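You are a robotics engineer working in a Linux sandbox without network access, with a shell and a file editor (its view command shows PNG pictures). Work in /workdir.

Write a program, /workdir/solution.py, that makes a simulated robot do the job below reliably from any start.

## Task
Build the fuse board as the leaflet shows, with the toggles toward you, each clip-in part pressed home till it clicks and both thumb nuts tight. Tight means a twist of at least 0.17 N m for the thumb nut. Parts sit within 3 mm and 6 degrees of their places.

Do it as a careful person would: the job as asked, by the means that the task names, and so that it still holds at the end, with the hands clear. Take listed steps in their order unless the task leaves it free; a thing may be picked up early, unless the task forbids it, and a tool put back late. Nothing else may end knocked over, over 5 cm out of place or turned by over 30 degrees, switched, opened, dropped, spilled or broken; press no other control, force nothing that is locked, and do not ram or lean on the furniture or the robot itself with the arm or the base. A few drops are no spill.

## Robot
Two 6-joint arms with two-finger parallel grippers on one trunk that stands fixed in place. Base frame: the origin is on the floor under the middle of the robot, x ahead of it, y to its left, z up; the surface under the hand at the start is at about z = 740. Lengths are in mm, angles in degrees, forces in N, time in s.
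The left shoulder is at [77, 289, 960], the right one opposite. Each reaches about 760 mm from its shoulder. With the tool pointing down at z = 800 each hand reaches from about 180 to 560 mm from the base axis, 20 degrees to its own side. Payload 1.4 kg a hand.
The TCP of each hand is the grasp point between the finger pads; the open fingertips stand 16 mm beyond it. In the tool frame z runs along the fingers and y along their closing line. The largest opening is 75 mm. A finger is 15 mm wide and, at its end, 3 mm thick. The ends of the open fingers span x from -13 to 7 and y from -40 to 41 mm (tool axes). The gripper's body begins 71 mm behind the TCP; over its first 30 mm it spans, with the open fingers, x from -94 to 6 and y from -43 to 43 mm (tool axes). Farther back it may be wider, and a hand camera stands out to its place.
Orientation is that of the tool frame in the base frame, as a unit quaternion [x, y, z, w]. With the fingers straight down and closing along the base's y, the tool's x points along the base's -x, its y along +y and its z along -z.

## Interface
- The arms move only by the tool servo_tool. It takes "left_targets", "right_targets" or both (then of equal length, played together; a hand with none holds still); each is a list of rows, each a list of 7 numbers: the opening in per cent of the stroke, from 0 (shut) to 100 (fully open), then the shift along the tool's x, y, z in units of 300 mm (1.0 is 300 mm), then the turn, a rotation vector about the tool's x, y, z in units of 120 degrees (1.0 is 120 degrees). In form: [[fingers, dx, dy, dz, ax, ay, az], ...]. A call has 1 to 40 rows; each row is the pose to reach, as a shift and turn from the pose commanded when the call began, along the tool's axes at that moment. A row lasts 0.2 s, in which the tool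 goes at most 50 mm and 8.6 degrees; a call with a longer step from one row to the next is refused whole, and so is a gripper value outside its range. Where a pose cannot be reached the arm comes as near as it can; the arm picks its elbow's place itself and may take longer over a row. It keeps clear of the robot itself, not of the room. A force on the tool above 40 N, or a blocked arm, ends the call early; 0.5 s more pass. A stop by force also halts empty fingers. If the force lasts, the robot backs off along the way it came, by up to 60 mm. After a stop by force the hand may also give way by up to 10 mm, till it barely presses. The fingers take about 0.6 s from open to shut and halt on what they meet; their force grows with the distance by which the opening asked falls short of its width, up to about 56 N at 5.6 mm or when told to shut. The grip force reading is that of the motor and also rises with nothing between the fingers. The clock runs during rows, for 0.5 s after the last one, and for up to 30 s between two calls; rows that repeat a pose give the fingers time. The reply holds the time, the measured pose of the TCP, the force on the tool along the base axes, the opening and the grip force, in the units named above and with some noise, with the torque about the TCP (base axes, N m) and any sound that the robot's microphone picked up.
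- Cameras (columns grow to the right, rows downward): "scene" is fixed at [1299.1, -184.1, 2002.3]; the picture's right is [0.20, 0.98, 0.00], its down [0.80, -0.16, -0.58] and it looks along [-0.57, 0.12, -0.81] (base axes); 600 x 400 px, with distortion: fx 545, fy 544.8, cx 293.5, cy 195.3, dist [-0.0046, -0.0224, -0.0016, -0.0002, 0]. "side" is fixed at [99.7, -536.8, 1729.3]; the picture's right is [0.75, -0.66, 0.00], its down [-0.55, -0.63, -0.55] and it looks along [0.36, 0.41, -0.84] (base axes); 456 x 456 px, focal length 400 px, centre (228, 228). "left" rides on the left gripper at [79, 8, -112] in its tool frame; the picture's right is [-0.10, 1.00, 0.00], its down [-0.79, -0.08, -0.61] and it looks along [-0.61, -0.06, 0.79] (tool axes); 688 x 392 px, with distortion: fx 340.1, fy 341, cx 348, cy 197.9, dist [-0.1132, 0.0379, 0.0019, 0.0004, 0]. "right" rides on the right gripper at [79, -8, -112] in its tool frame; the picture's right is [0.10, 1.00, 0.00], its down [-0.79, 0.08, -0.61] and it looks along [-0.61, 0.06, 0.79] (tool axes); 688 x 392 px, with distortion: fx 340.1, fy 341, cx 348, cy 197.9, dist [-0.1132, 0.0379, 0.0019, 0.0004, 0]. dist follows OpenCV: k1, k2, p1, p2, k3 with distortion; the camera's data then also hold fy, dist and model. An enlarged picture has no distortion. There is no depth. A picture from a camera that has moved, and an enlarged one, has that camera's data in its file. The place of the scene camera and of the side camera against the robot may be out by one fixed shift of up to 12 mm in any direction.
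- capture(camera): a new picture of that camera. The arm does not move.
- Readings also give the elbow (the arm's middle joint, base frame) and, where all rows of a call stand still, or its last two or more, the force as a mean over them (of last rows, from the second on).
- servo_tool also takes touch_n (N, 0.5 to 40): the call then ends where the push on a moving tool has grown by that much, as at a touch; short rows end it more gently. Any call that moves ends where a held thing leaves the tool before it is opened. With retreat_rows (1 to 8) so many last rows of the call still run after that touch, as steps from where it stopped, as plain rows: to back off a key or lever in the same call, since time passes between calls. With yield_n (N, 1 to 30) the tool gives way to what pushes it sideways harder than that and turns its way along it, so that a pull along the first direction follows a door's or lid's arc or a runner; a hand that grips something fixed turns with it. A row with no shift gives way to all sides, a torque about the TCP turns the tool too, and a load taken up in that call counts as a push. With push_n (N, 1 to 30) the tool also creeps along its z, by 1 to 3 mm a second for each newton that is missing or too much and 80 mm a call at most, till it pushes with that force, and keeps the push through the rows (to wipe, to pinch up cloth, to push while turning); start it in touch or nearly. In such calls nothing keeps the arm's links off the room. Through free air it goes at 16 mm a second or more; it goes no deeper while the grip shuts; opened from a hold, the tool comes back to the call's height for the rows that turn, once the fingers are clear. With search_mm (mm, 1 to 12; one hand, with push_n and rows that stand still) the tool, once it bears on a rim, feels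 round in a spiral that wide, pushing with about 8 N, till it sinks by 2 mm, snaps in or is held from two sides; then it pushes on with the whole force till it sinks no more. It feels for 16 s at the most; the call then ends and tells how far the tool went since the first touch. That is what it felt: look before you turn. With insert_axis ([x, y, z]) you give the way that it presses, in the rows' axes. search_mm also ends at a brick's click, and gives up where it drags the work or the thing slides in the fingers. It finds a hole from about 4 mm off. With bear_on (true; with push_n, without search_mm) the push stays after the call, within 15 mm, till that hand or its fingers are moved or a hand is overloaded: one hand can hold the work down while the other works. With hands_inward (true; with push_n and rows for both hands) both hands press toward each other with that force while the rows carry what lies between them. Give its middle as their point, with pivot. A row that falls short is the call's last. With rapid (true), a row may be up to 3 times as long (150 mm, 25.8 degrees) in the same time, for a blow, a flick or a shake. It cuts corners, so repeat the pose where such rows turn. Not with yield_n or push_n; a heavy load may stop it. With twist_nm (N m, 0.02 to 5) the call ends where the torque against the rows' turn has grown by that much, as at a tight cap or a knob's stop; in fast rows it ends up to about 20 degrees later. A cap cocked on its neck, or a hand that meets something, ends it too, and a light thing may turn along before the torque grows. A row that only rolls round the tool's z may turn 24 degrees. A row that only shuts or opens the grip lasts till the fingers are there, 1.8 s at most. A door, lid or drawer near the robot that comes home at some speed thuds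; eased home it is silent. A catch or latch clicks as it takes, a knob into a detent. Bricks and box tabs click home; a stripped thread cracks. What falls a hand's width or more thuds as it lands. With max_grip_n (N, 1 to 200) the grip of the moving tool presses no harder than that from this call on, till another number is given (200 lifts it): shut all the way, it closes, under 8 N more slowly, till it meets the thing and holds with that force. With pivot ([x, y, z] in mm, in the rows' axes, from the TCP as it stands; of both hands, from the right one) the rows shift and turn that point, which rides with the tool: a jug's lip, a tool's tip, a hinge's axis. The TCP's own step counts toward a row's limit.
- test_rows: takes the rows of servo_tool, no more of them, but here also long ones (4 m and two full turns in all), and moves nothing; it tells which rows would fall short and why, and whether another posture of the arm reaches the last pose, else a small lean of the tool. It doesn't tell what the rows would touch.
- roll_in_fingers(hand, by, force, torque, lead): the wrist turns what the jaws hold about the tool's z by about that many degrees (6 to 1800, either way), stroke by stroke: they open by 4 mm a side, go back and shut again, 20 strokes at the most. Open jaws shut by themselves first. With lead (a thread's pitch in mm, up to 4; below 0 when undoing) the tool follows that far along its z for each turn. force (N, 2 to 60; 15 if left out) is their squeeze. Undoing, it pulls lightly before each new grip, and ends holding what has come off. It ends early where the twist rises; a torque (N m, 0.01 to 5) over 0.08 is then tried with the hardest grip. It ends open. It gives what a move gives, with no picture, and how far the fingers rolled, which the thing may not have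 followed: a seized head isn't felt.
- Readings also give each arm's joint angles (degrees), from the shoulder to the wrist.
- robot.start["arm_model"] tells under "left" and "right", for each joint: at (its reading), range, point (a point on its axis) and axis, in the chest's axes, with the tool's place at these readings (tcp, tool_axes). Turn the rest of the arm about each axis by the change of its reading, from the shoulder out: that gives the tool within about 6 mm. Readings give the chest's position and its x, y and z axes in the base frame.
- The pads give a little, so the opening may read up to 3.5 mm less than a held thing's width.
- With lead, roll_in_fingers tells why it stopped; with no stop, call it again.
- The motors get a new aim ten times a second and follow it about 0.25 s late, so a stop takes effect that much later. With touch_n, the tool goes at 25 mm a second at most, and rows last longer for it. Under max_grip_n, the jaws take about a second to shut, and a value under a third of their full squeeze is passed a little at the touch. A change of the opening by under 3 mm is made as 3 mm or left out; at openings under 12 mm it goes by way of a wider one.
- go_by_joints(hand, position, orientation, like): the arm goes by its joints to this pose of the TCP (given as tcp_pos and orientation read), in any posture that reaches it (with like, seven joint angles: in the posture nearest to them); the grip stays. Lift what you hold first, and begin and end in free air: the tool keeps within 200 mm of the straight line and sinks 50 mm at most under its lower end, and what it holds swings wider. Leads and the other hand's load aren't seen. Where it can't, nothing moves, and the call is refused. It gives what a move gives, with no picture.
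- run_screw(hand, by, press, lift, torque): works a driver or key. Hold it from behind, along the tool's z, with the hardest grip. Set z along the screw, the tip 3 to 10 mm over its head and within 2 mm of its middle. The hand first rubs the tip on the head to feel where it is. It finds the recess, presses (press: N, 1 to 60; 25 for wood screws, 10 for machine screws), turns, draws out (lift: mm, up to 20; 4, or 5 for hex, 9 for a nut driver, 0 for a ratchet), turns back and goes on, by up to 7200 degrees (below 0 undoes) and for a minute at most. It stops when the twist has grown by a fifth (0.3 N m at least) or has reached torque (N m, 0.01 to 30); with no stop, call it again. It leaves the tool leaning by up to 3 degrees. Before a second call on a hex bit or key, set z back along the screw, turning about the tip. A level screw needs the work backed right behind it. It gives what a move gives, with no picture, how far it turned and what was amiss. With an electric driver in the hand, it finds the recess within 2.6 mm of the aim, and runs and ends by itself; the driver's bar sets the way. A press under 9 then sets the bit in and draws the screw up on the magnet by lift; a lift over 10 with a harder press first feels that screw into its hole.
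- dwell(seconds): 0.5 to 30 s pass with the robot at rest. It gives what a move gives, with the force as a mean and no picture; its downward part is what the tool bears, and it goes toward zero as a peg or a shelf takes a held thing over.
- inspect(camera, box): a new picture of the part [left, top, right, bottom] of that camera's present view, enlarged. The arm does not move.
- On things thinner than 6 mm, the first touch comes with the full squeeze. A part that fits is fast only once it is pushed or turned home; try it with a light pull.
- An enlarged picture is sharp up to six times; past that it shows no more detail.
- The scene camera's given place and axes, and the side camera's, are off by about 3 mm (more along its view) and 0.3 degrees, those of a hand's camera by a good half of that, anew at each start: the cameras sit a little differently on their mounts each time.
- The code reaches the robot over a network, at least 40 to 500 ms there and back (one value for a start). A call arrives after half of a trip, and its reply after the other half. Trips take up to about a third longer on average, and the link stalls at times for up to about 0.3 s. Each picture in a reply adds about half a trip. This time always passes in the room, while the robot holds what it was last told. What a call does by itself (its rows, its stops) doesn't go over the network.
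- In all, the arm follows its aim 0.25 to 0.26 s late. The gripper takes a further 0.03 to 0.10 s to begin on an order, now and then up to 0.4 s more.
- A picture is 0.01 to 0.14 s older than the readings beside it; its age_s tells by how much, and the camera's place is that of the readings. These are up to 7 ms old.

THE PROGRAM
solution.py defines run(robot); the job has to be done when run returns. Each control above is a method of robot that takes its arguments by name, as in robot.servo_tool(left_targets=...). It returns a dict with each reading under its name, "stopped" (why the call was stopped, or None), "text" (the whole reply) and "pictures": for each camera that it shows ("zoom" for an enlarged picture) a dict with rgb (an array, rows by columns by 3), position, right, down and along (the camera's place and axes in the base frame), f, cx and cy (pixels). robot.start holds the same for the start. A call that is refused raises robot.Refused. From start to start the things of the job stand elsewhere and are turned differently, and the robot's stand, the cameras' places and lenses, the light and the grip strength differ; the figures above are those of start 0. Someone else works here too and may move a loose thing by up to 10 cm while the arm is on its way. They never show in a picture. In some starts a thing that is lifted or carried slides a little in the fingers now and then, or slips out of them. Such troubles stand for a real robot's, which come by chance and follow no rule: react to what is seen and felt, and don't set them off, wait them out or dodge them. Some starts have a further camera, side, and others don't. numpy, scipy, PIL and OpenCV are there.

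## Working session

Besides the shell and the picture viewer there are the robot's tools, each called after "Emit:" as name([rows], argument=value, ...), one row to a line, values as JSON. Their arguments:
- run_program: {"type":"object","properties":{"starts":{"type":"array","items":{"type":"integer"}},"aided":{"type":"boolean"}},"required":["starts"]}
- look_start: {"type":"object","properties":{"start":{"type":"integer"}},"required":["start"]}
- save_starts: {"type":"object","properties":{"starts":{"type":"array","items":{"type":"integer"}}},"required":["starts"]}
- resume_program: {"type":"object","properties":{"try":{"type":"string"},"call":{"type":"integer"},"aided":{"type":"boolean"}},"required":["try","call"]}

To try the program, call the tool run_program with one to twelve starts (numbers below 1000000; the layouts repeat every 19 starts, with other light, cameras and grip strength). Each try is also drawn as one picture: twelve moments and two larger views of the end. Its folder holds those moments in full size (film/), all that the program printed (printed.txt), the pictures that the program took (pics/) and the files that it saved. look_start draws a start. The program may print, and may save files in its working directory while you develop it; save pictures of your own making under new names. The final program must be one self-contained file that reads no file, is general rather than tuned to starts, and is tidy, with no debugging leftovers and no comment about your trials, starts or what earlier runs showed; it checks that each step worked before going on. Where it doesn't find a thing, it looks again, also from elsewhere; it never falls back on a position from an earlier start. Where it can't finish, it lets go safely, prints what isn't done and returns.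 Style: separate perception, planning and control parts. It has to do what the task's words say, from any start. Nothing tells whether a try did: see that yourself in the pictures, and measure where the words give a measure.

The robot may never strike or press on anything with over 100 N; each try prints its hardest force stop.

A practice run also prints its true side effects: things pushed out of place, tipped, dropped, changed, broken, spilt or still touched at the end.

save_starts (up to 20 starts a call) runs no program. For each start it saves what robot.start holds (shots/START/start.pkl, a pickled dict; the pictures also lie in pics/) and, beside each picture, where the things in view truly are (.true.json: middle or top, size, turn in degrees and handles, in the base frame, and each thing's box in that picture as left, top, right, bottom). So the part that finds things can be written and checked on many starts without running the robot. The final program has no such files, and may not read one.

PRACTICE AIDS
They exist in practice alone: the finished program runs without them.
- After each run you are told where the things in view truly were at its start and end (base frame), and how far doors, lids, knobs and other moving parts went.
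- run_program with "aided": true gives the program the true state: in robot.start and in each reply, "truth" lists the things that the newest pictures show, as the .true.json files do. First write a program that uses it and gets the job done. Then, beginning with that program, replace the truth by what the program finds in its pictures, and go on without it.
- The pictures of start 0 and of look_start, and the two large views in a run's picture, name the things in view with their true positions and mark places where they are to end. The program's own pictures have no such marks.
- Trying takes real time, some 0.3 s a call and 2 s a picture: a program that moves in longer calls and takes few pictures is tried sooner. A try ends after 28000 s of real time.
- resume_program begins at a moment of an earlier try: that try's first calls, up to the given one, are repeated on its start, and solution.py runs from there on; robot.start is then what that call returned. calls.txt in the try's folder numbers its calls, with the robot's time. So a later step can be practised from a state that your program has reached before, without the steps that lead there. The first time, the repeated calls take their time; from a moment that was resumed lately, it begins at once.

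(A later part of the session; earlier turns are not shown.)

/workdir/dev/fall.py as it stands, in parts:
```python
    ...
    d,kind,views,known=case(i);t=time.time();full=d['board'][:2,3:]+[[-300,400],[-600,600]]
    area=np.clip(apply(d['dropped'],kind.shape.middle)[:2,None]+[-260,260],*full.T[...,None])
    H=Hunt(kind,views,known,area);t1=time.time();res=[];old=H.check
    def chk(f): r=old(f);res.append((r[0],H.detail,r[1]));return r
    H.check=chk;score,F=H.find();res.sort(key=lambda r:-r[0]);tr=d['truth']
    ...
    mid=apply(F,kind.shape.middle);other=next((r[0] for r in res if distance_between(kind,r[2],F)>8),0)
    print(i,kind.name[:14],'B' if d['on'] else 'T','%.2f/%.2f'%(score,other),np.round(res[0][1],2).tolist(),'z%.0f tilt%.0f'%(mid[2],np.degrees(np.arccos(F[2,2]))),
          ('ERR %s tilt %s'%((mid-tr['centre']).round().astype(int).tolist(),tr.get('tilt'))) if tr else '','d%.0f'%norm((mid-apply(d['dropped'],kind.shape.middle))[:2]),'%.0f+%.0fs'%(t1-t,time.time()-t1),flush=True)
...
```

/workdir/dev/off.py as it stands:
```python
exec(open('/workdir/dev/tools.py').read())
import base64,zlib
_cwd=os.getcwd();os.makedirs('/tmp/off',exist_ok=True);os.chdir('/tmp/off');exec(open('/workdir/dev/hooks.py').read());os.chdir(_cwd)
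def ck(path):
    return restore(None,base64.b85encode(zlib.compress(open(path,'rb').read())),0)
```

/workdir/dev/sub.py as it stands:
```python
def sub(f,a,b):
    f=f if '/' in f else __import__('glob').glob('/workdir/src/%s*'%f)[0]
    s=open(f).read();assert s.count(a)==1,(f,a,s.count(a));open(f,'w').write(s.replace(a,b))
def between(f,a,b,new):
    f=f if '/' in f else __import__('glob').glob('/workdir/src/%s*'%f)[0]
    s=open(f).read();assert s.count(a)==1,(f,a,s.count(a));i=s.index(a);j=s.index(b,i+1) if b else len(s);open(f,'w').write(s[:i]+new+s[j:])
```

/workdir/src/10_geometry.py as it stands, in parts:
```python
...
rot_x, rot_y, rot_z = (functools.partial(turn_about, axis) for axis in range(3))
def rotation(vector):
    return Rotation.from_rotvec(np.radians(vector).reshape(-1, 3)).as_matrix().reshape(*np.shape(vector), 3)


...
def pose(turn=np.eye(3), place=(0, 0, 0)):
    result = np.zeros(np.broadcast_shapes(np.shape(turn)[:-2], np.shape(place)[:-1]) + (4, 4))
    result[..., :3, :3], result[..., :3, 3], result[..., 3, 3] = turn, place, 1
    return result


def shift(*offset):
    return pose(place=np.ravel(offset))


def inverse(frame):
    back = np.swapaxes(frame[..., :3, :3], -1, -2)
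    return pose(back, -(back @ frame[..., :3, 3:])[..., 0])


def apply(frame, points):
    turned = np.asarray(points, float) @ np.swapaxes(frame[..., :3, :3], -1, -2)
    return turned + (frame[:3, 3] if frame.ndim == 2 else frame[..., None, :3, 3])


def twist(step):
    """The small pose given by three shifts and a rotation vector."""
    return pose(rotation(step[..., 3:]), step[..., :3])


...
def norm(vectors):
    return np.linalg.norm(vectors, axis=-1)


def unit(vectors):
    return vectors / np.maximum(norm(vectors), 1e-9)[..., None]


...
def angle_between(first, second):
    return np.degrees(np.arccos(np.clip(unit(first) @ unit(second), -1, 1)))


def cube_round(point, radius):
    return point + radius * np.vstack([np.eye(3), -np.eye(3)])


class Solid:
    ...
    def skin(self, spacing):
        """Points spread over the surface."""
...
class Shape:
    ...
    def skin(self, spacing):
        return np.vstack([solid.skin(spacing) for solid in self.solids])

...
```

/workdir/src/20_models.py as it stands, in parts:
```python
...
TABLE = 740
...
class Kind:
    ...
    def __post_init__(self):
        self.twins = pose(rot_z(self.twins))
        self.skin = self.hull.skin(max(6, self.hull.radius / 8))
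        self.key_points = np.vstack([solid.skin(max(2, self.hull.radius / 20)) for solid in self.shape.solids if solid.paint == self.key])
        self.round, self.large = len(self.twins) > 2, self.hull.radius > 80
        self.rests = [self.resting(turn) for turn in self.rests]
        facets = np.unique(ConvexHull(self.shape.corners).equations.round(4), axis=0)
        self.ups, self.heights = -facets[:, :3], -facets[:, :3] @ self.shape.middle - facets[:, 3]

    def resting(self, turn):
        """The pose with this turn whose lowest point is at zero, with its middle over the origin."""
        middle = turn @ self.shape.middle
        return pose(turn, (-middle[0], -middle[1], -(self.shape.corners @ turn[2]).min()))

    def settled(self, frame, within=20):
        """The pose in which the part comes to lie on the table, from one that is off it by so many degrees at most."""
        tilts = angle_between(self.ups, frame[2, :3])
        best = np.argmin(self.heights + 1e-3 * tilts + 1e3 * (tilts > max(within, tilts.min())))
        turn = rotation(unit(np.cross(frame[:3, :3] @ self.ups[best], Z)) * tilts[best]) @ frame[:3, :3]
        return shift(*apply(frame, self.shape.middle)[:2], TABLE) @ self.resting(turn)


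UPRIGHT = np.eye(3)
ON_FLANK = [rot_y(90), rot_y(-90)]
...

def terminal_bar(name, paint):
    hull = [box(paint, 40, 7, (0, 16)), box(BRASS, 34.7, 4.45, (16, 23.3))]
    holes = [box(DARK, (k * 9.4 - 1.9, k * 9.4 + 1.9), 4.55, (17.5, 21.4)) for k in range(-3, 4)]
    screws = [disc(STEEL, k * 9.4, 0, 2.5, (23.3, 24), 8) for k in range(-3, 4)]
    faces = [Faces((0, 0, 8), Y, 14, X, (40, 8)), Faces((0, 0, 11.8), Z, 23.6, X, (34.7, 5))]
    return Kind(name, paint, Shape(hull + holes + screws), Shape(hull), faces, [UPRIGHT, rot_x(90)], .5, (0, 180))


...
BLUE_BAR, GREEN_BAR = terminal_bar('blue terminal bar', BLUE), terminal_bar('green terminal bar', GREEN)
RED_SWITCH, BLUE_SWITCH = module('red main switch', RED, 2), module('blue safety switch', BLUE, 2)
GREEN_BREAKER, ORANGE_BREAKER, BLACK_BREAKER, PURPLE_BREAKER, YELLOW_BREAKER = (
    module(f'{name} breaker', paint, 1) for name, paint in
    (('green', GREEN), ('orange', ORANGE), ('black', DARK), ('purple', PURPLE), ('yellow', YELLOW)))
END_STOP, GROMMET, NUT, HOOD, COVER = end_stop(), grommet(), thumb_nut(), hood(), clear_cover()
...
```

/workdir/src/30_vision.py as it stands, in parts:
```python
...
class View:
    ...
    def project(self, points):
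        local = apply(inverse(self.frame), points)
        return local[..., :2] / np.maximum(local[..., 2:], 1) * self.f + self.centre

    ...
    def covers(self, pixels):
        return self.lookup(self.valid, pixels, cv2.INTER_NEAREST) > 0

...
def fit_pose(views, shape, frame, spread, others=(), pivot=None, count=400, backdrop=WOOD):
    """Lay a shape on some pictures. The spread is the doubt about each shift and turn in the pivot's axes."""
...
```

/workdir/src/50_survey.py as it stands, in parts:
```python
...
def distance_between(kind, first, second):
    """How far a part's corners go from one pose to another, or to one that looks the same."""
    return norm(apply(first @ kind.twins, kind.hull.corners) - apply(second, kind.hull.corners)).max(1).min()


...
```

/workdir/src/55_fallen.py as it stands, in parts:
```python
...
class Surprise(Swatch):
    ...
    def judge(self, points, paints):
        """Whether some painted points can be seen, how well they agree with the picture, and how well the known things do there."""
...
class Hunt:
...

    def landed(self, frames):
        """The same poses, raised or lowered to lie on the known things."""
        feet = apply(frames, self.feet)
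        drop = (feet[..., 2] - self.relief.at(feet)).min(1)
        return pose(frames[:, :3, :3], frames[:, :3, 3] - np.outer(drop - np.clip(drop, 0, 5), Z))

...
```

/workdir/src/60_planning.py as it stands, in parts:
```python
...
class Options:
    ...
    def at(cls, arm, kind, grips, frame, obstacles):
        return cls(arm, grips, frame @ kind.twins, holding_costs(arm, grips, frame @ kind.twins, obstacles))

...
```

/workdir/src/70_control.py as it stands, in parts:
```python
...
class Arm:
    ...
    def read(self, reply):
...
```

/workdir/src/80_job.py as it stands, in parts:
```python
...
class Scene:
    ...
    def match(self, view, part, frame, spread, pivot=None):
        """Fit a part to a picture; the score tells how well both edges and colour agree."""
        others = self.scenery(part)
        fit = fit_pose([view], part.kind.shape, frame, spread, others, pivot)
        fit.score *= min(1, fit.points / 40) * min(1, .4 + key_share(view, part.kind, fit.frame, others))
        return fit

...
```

View /tmp/m.jpg

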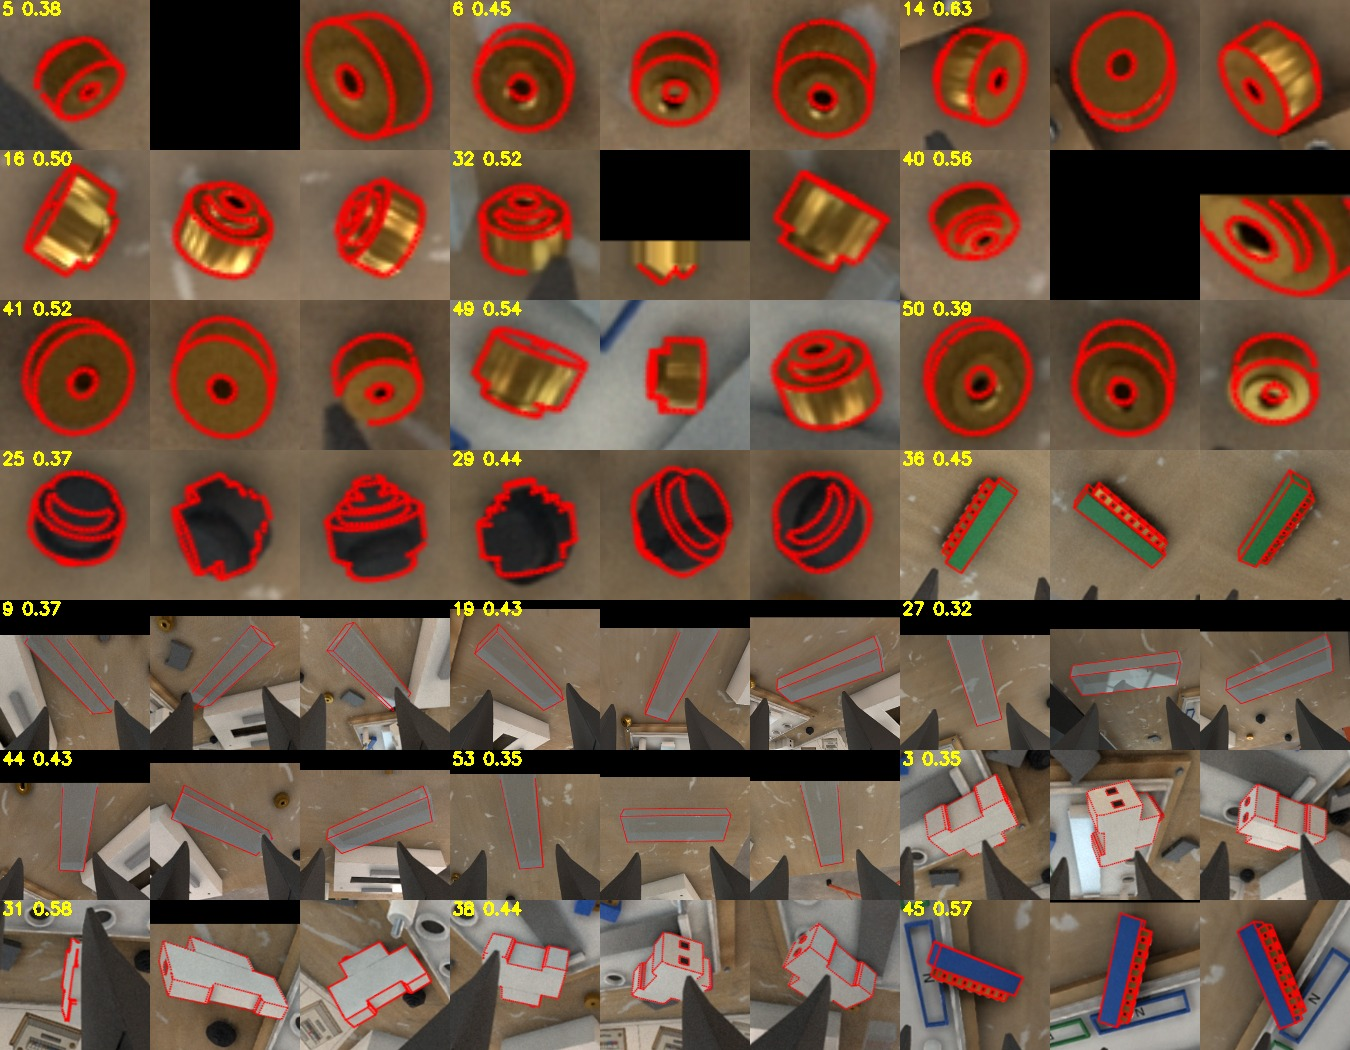

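```bash
cd /workdir; cat > /tmp/e.py <<'EOF'
exec(open('dev/sub.py').read())
between('20','''        facets = np.unique(ConvexHull''','''    def resting''','''        self.ups = self.stable_ups()

    def stable_ups(self):
        """For each way in which the part can lie on a level top, the direction in its frame that then points up."""
        facets = np.unique(ConvexHull(self.shape.corners).equations.round(4), axis=0)
        ups, heights = -facets[:, :3], -facets[:, :3] @ (self.skin.mean(0) + self.shape.middle) / 2 - facets[:, 3]
        stable = np.all(heights[:, None] * (ups @ ups.T) < heights + .05, 1) & (ups[:, 2] > (-.1 if self.large else -2))
        found = []
        for up in ups[stable][np.argsort(heights[stable])]:
            if all(angle_between(other @ self.twins[:, :3, :3], up).min() > 15 for other in found):
                found.append(up)
        return np.array(found)

''')
between('20','''    def settled(self''','''UPRIGHT = np.eye''','''    def settled(self, frame):
        """The pose nearest to a given one in which the part lies on the table."""
        ups = (self.ups @ self.twins[:, :3, :3]).reshape(-1, 3) @ frame[:3, :3].T
        up = ups[ups[:, 2].argmax()]
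        return shift(*apply(frame, self.shape.middle)[:2], TABLE) @ self.resting(upending(up) @ frame[:3, :3])


''')
sub('10','''def cube_round(''','''def upending(vector):
    """The least turn that makes a vector point up."""
    return rotation(unit(np.cross(vector, Z) + 1e-8 * X) * angle_between(vector, Z))


def cube_round(''')
between('55','''    def landed(self, frames):''',None,'''    def drops(self, frames):
        """How far the part would sink from some poses till it lay on something."""
        feet = apply(frames, self.feet)
        return (feet[..., 2] - self.relief.at(feet)).min(-1)

    def landed(self, frames, leeway):
        drops = self.drops(frames)
        return pose(frames[..., :3, :3], frames[..., :3, 3] - np.multiply.outer(drops - np.clip(drops, 0, leeway), Z))

    def gains(self, frames):
        """How much better the pictures are explained with the part at each of some poses."""
        points, total = apply(frames, self.points), np.zeros(frames.shape[:-2])
        for surprise in self.surprises:
            near = surprise.view.covers(surprise.view.project(points[..., 0, :])) | self.kind.large
            sights = unit(apply(inverse(frames[near]), surprise.view.frame[None, :3, 3])[:, 0] - self.kind.shape.middle)
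            seen, agreed, usual = surprise.judge(points[near], self.paints)
            total[near] += np.mean(np.maximum(sights @ self.normals.T, 0) * seen * (agreed - usual), 1)
        return total

    def distinct(self, frames, count, apart):
        """The best few of some poses that differ."""
        chosen = []
        for frame in frames[np.argsort(-self.gains(frames))[:400]]:
            if len(chosen) < count and all(distance_between(self.kind, frame, other) > apart for other in chosen):
                chosen.append(frame)
        return np.array(chosen)

    def guesses(self, seeds, turns, level):
        """Poses that put the telling paint near some places, after a random descent; level ones only turn about the vertical."""
        random, radius, leeway = np.random.default_rng(0), self.kind.shape.radius, 0 if level else 5
        keys = self.points[self.paints == self.kind.key]
        offsets = np.einsum('nij,nj->ni', turns, (random.choice(keys, len(turns)) + keys.mean(0)) / 2)
        frames = np.vstack([self.distinct(self.landed(pose(turns, seed - offsets), leeway), 4 if level else 30, radius / 2) for seed in seeds])
        spread = np.repeat((2 + radius / 12, 10), 3) * (1, 1, 1, not level, not level, 1)
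        for shrink in .78 ** np.arange(8):
            steps = random.normal(size=(len(frames), 24, 6)) * spread * shrink * (np.arange(24) > 0)[:, None]
            pivots = pose(place=apply(frames, keys.mean(0)[None]))
            trials = self.landed(pivots @ twist(steps) @ inverse(pivots) @ frames[:, None], leeway)
            frames = trials[np.arange(len(frames)), self.gains(trials).argmax(1)]
        return self.distinct(frames, 3 if level else 8, 3 + radius / 6)

    def check(self, frame, level):
        """How well edges and colours agree once a pose is laid exactly on the pictures, and that pose."""
        kind, points = self.kind, apply(frame, self.points)
        sizes = [np.mean(surprise.judge(points, self.paints)[0]) ** 2 * surprise.view.f / norm(surprise.view.frame[:3, 3] - frame[:3, 3])
                 for surprise in self.surprises]
        best = [self.surprises[index] for index in np.argsort(sizes)[::-1][:4] if sizes[index] >= .25 * max(sizes)]
        doubt = 1.5 + kind.shape.radius / 25
        spread = (doubt, doubt, .6, .3, .3, 8) if level else (doubt, doubt, doubt, 6, 6, 6)
        fit = fit_pose([surprise.view for surprise in best], kind.shape, frame, spread, self.known, count=120)
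        points, sums = apply(fit.frame, self.points), np.zeros(2)
        for surprise in best:
            seen, agreed, usual = surprise.judge(points, self.paints)
            weights = seen * np.maximum(np.sum(self.normals @ fit.frame[:3, :3].T * unit(surprise.view.frame[:3, 3] - points), 1), 0)
            sums += weights.sum(), weights @ (agreed - usual / 2)
        drop = self.drops(fit.frame)
        likely = (1 if level else .87) / (1 + ((drop - np.clip(drop, -2, 7)) / 4) ** 2)
        on_table = level and apply(frame, self.feet)[:, 2].min() < TABLE + 1
        return likely * fit.score * np.sqrt(max(sums[1], 0) / (sums[0] + 3)), kind.settled(fit.frame) if on_table else fit.frame

    def find(self):
        """The score and the pose of the best match."""
        seeds, tumbles = self.seeds(), Rotation.random(1500, random_state=0).as_matrix()
        if not len(seeds):
            return 0, None
        guesses = [(frame, True) for up in self.kind.ups for frame in self.guesses(seeds, rot_z(np.arange(0, 360, 5)) @ upending(up), True)]
        guesses += [(frame, False) for frame in self.guesses(seeds, tumbles[tumbles[:, 2, 2] > (0 if self.kind.large else -2)], False)]
        gains = self.gains(np.array([frame for frame, _ in guesses]))
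        return max((self.check(*guess) for guess, gain in zip(guesses, gains) if gain >= min(.6 * gains.max(), gains.max() - .1)),
                   key=lambda match: match[0])
''')
sub('dev/fall.py',"def chk(f): r=old(f);res.append((r[0],H.detail,r[1]));return r","def chk(f,l): r=old(f,l);res.append((r[0],l,r[1]));return r")
sub('dev/fall.py',"np.round(res[0][1],2).tolist()","'FL'[res[0][1]]")
sub('dev/fall.py',"[-260,260]","[-330,330]")
EOF
python3 /tmp/e.py; python3 -c "
exec(open('/workdir/dev/tools.py').read())
for k in (BLUE_BAR,RED_SWITCH,GREEN_BREAKER,END_STOP,GROMMET,NUT,HOOD,COVER): print(k.name,k.ups.round(1).tolist())"
export OMP_NUM_THREADS=1 OPENBLAS_NUM_THREADS=1; (timeout 560 python3 dev/fall.py "range(0,70,2)" > /tmp/f0.txt 2>&1 &  timeout 560 python3 dev/fall.py "range(1,70,2)" > /tmp/f1.txt 2>&1; wait); cat /tmp/f0.txt /tmp/f1.txt | sort -n | cut -c1-150 | sed 's/terminal//;s/  */ /g'
```

```text
blue terminal bar [[-0.0, 1.0, -0.0], [-0.0, -0.0, -1.0], [0.0, 0.0, 1.0], [0.0, 0.3, -0.9], [1.0, -0.0, -0.0]]
red main switch [[1.0, 0.0, -0.0], [-1.0, 0.0, 0.0], [-0.0, -0.0, 1.0], [-0.0, -0.2, -1.0], [-0.0, 0.8, -0.7], [0.0, -0.7, -0.7], [0.0, 1.0, -0.0], [0.0, 0.4, -0.9], [-0.0, -1.0, -0.0]]
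green breaker [[-1.0, 0.0, -0.0], [1.0, 0.0, -0.0], [-0.0, -0.0, 1.0], [0.0, -0.2, -1.0], [-0.0, 0.8, -0.7], [0.0, -0.7, -0.7], [0.0, 0.4, -0.9], [0.0, 1.0, -0.0], [-0.0, -1.0, -0.0]]
end stop [[-1.0, -0.0, -0.0], [-0.0, -0.0, 1.0], [-0.0, -0.0, -1.0], [-0.0, 1.0, -0.0]]
grommet [[-0.1, -0.7, -0.7], [0.0, -0.0, 1.0], [0.0, 0.0, -1.0], [-0.2, -1.0, -0.0], [-0.1, -0.8, 0.5]]
thumb nut [[-0.0, -0.0, 1.0], [-0.0, -0.0, -1.0], [-0.2, -1.0, -0.0]]
hood [[0.0, 0.0, 1.0], [-0.0, 1.0, -0.0], [1.0, -0.0, -0.0]]
clear cover [[0.0, 0.0, 1.0], [-0.0, 1.0, -0.0], [1.0, -0.0, -0.0]]
 print(i,kind.name[:14],'B' if d['on'] else 'T','%.2f/%.2f'%(score,other),'FL'[res[0][1]],'z%.0f tilt%.0f'%(mid[2],np.degrees(np.arccos(F[2,2]))),
/workdir/dev/fall.py:19: RuntimeWarning: invalid value encountered in arccos
0 blue B 0.42/0.30 L z768 tilt90 ERR [-1, 0, -1] tilt 90 d18 1+3s
1 grommet B 0.55/0.34 L z753 tilt0 ERR [-2, 0, 1] tilt 0 d184 1+2s
2 end stop B 0.29/0.22 F z753 tilt103 ERR [-1, 1, 0] tilt 100 d54 0+3s
3 red main switc B 0.30/0.14 F z781 tilt105 ERR [-1, 0, -1] tilt 105 d20 0+4s
4 purple breaker B 0.41/0.29 F z799 tilt7 ERR [-1, -1, 0] tilt 7 d36 0+2s
5 thumb nut B 0.41/0.40 L z748 tilt180 d141 0+3s
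6 thumb nut T 0.52/0.31 L z748 tilt180 d49 0+2s
7 orange breaker T 0.51/0.27 L z749 tilt90 ERR [0, -1, 0] tilt 90 d58 0+2s
8 green T 0.48/0.26 L z747 tilt90 ERR [-1, -1, 0] tilt 90 d24 0+1s
9 clear cover T 0.36/0.25 L z754 tilt0 d24 0+2s
10 blue B 0.43/0.32 F z768 tilt93 ERR [-1, 1, -1] tilt 92 d44 0+3s
11 grommet B 0.61/0.51 L z753 tilt0 ERR [-2, 1, 1] tilt 0 d2 0+2s
12 end stop B 0.45/0.27 L z745 tilt90 ERR [-2, -1, 0] tilt 90 d3 0+2s
13 black breaker B 0.56/0.15 L z782 tilt90 ERR [-1, 0, 0] tilt 90 d221 0+2s
14 thumb nut B 0.54/0.29 F z750 tilt44 d54 0+2s
15 grommet T 0.69/0.55 L z753 tiltnan ERR [-2, 1, 1] tilt 0 d81 0+2s
16 thumb nut T 0.46/0.39 L z752 tilt90 d31 0+1s
17 end stop T 0.40/0.30 L z745 tilt90 ERR [0, 0, 0] tilt 90 d30 0+3s
18 green T 0.41/0.24 L z747 tilt90 ERR [1, 0, 0] tilt 90 d51 0+3s
19 clear cover T 0.42/0.32 L z754 tilt0 d37 0+3s
20 green B 0.54/0.35 L z769 tilt90 ERR [0, -1, 0] tilt 91 d31 0+2s
21 grommet B 0.44/0.34 L z753 tilt0 ERR [-1, -1, 1] tilt 0 d1 0+2s
22 end stop B 0.60/0.40 L z745 tilt90 ERR [-1, -1, 0] tilt 90 d4 0+2s
23 red main switc B 0.60/0.48 L z758 tilt90 ERR [-1, -1, 0] tilt 90 d7 0+3s
24 black breaker B 0.39/0.08 L z802 tilt0 ERR [-1, 0, 1] tilt 0 d12 0+3s
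25 grommet T 0.39/0.37 L z753 tilt0 ERR [14, -175, 1] tilt 136 d149 0+3s
26 orange breaker T 0.13/0.12 L z782 tilt90 ERR [247, -66, 33] tilt 90 d355 0+3s
27 clear cover T 0.30/0.27 L z754 tiltnan d18 0+4s
28 blue B 0.43/0.36 L z768 tilt90 ERR [-2, -1, -1] tilt 90 d11 0+2s
29 grommet B 0.48/0.47 L z752 tilt137 ERR [-2, 0, 0] tilt 136 d32 0+3s
30 end stop B 0.29/0.21 F z754 tilt98 ERR [-2, 0, 0] tilt 97 d53 0+3s
31 purple breaker B 0.50/0.46 F z777 tilt141 ERR [-2, -1, 0] tilt 141 d146 0+5s
32 thumb nut B 0.46/0.29 F z754 tilt95 d80 0+3s
33 grommet T 0.52/0.44 L z754 tilt90 ERR [-3, 0, 0] tilt 92 d45 0+3s
34 end stop T 0.39/0.26 L z758 tilt180 ERR [-3, -1, 0] tilt 180 d51 0+2s
35 orange breaker T 0.55/0.12 L z749 tilt90 ERR [-3, -1, 0] tilt 90 d74 0+1s
36 green T 0.42/0.28 L z747 tilt90 ERR [-2, -1, 0] tilt 90 d8 0+3s
37 blue B 0.41/0.31 F z773 tilt7 ERR [-2, 0, 0] tilt 7 d58 0+3s
38 blue safety sw B 0.37/0.36 F z784 tilt89 ERR [-1, 0, -1] tilt 90 d67 0+5s
39 yellow breaker B 0.07/0.06 L z791 tilt169 ERR [240, 160, 42] tilt 90 d148 0+5s
40 thumb nut B 0.58/0.42 L z748 tilt180 d221 0+1s
41 thumb nut T 0.52/0.38 L z748 tilt0 d72 0+2s
42 end stop T 0.27/0.18 L z745 tilt90 ERR [0, -1, 0] tilt 90 d15 0+2s
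43 green T 0.37/0.27 L z747 tilt90 ERR [-1, -1, 0] tilt 90 d8 0+2s
44 clear cover T 0.39/0.25 L z754 tilt0 d28 0+2s
45 blue B 0.49/0.35 F z762 tilt77 ERR [-2, 1, 0] tilt 78 d28 0+2s
46 end stop B 0.46/0.34 L z745 tilt90 ERR [-3, 0, 0] tilt 90 d84 0+2s
47 blue safety sw B 0.56/0.11 L z782 tilt90 ERR [-1, -1, 0] tilt 90 d200 0+4s
48 black breaker B 0.55/0.22 L z749 tilt90 ERR [-2, -1, 0] tilt 90 d196 0+2s
49 thumb nut B 0.53/0.32 L z769 tilt90 d101 0+2s
50 thumb nut T 0.38/0.32 L z748 tilt180 d65 0+1s
51 orange breaker T 0.59/0.45 L z749 tilt90 ERR [-3, -1, 0] tilt 90 d168 0+2s
52 green T 0.36/0.27 L z747 tilt90 ERR [-4, 0, 0] tilt 90 d55 0+2s
53 clear cover T 0.34/0.29 L z754 tilt0 d8 0+4s
```

```bash
cd /workdir; wc -l src/*.py; cat dev/sub.py; cat dev/build.sh
```

```text
   235 src/10_geometry.py
   324 src/20_models.py
   217 src/30_vision.py
    92 src/40_calibration.py
   255 src/50_survey.py
   159 src/55_fallen.py
   506 src/60_planning.py
   241 src/70_control.py
    44 src/75_eyes.py
   251 src/80_job.py
   281 src/90_hands.py
   187 src/95_run.py
  2792 total
def sub(f,a,b):
    f=f if '/' in f else __import__('glob').glob('/workdir/src/%s*'%f)[0]
    s=open(f).read();assert s.count(a)==1,(f,a,s.count(a));open(f,'w').write(s.replace(a,b))
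def between(f,a,b,new):
    f=f if '/' in f else __import__('glob').glob('/workdir/src/%s*'%f)[0]
    s=open(f).read();assert s.count(a)==1,(f,a,s.count(a));i=s.index(a);j=s.index(b,i+1) if b else len(s);open(f,'w').write(s[:i]+new+s[j:])
#!/bin/bash
# build.sh [extra files]: solution.py = src/*.py + extras
cd /workdir; cat src/*.py "$@" > solution.py; python3 -m py_compile solution.py && wc -l solution.py
```

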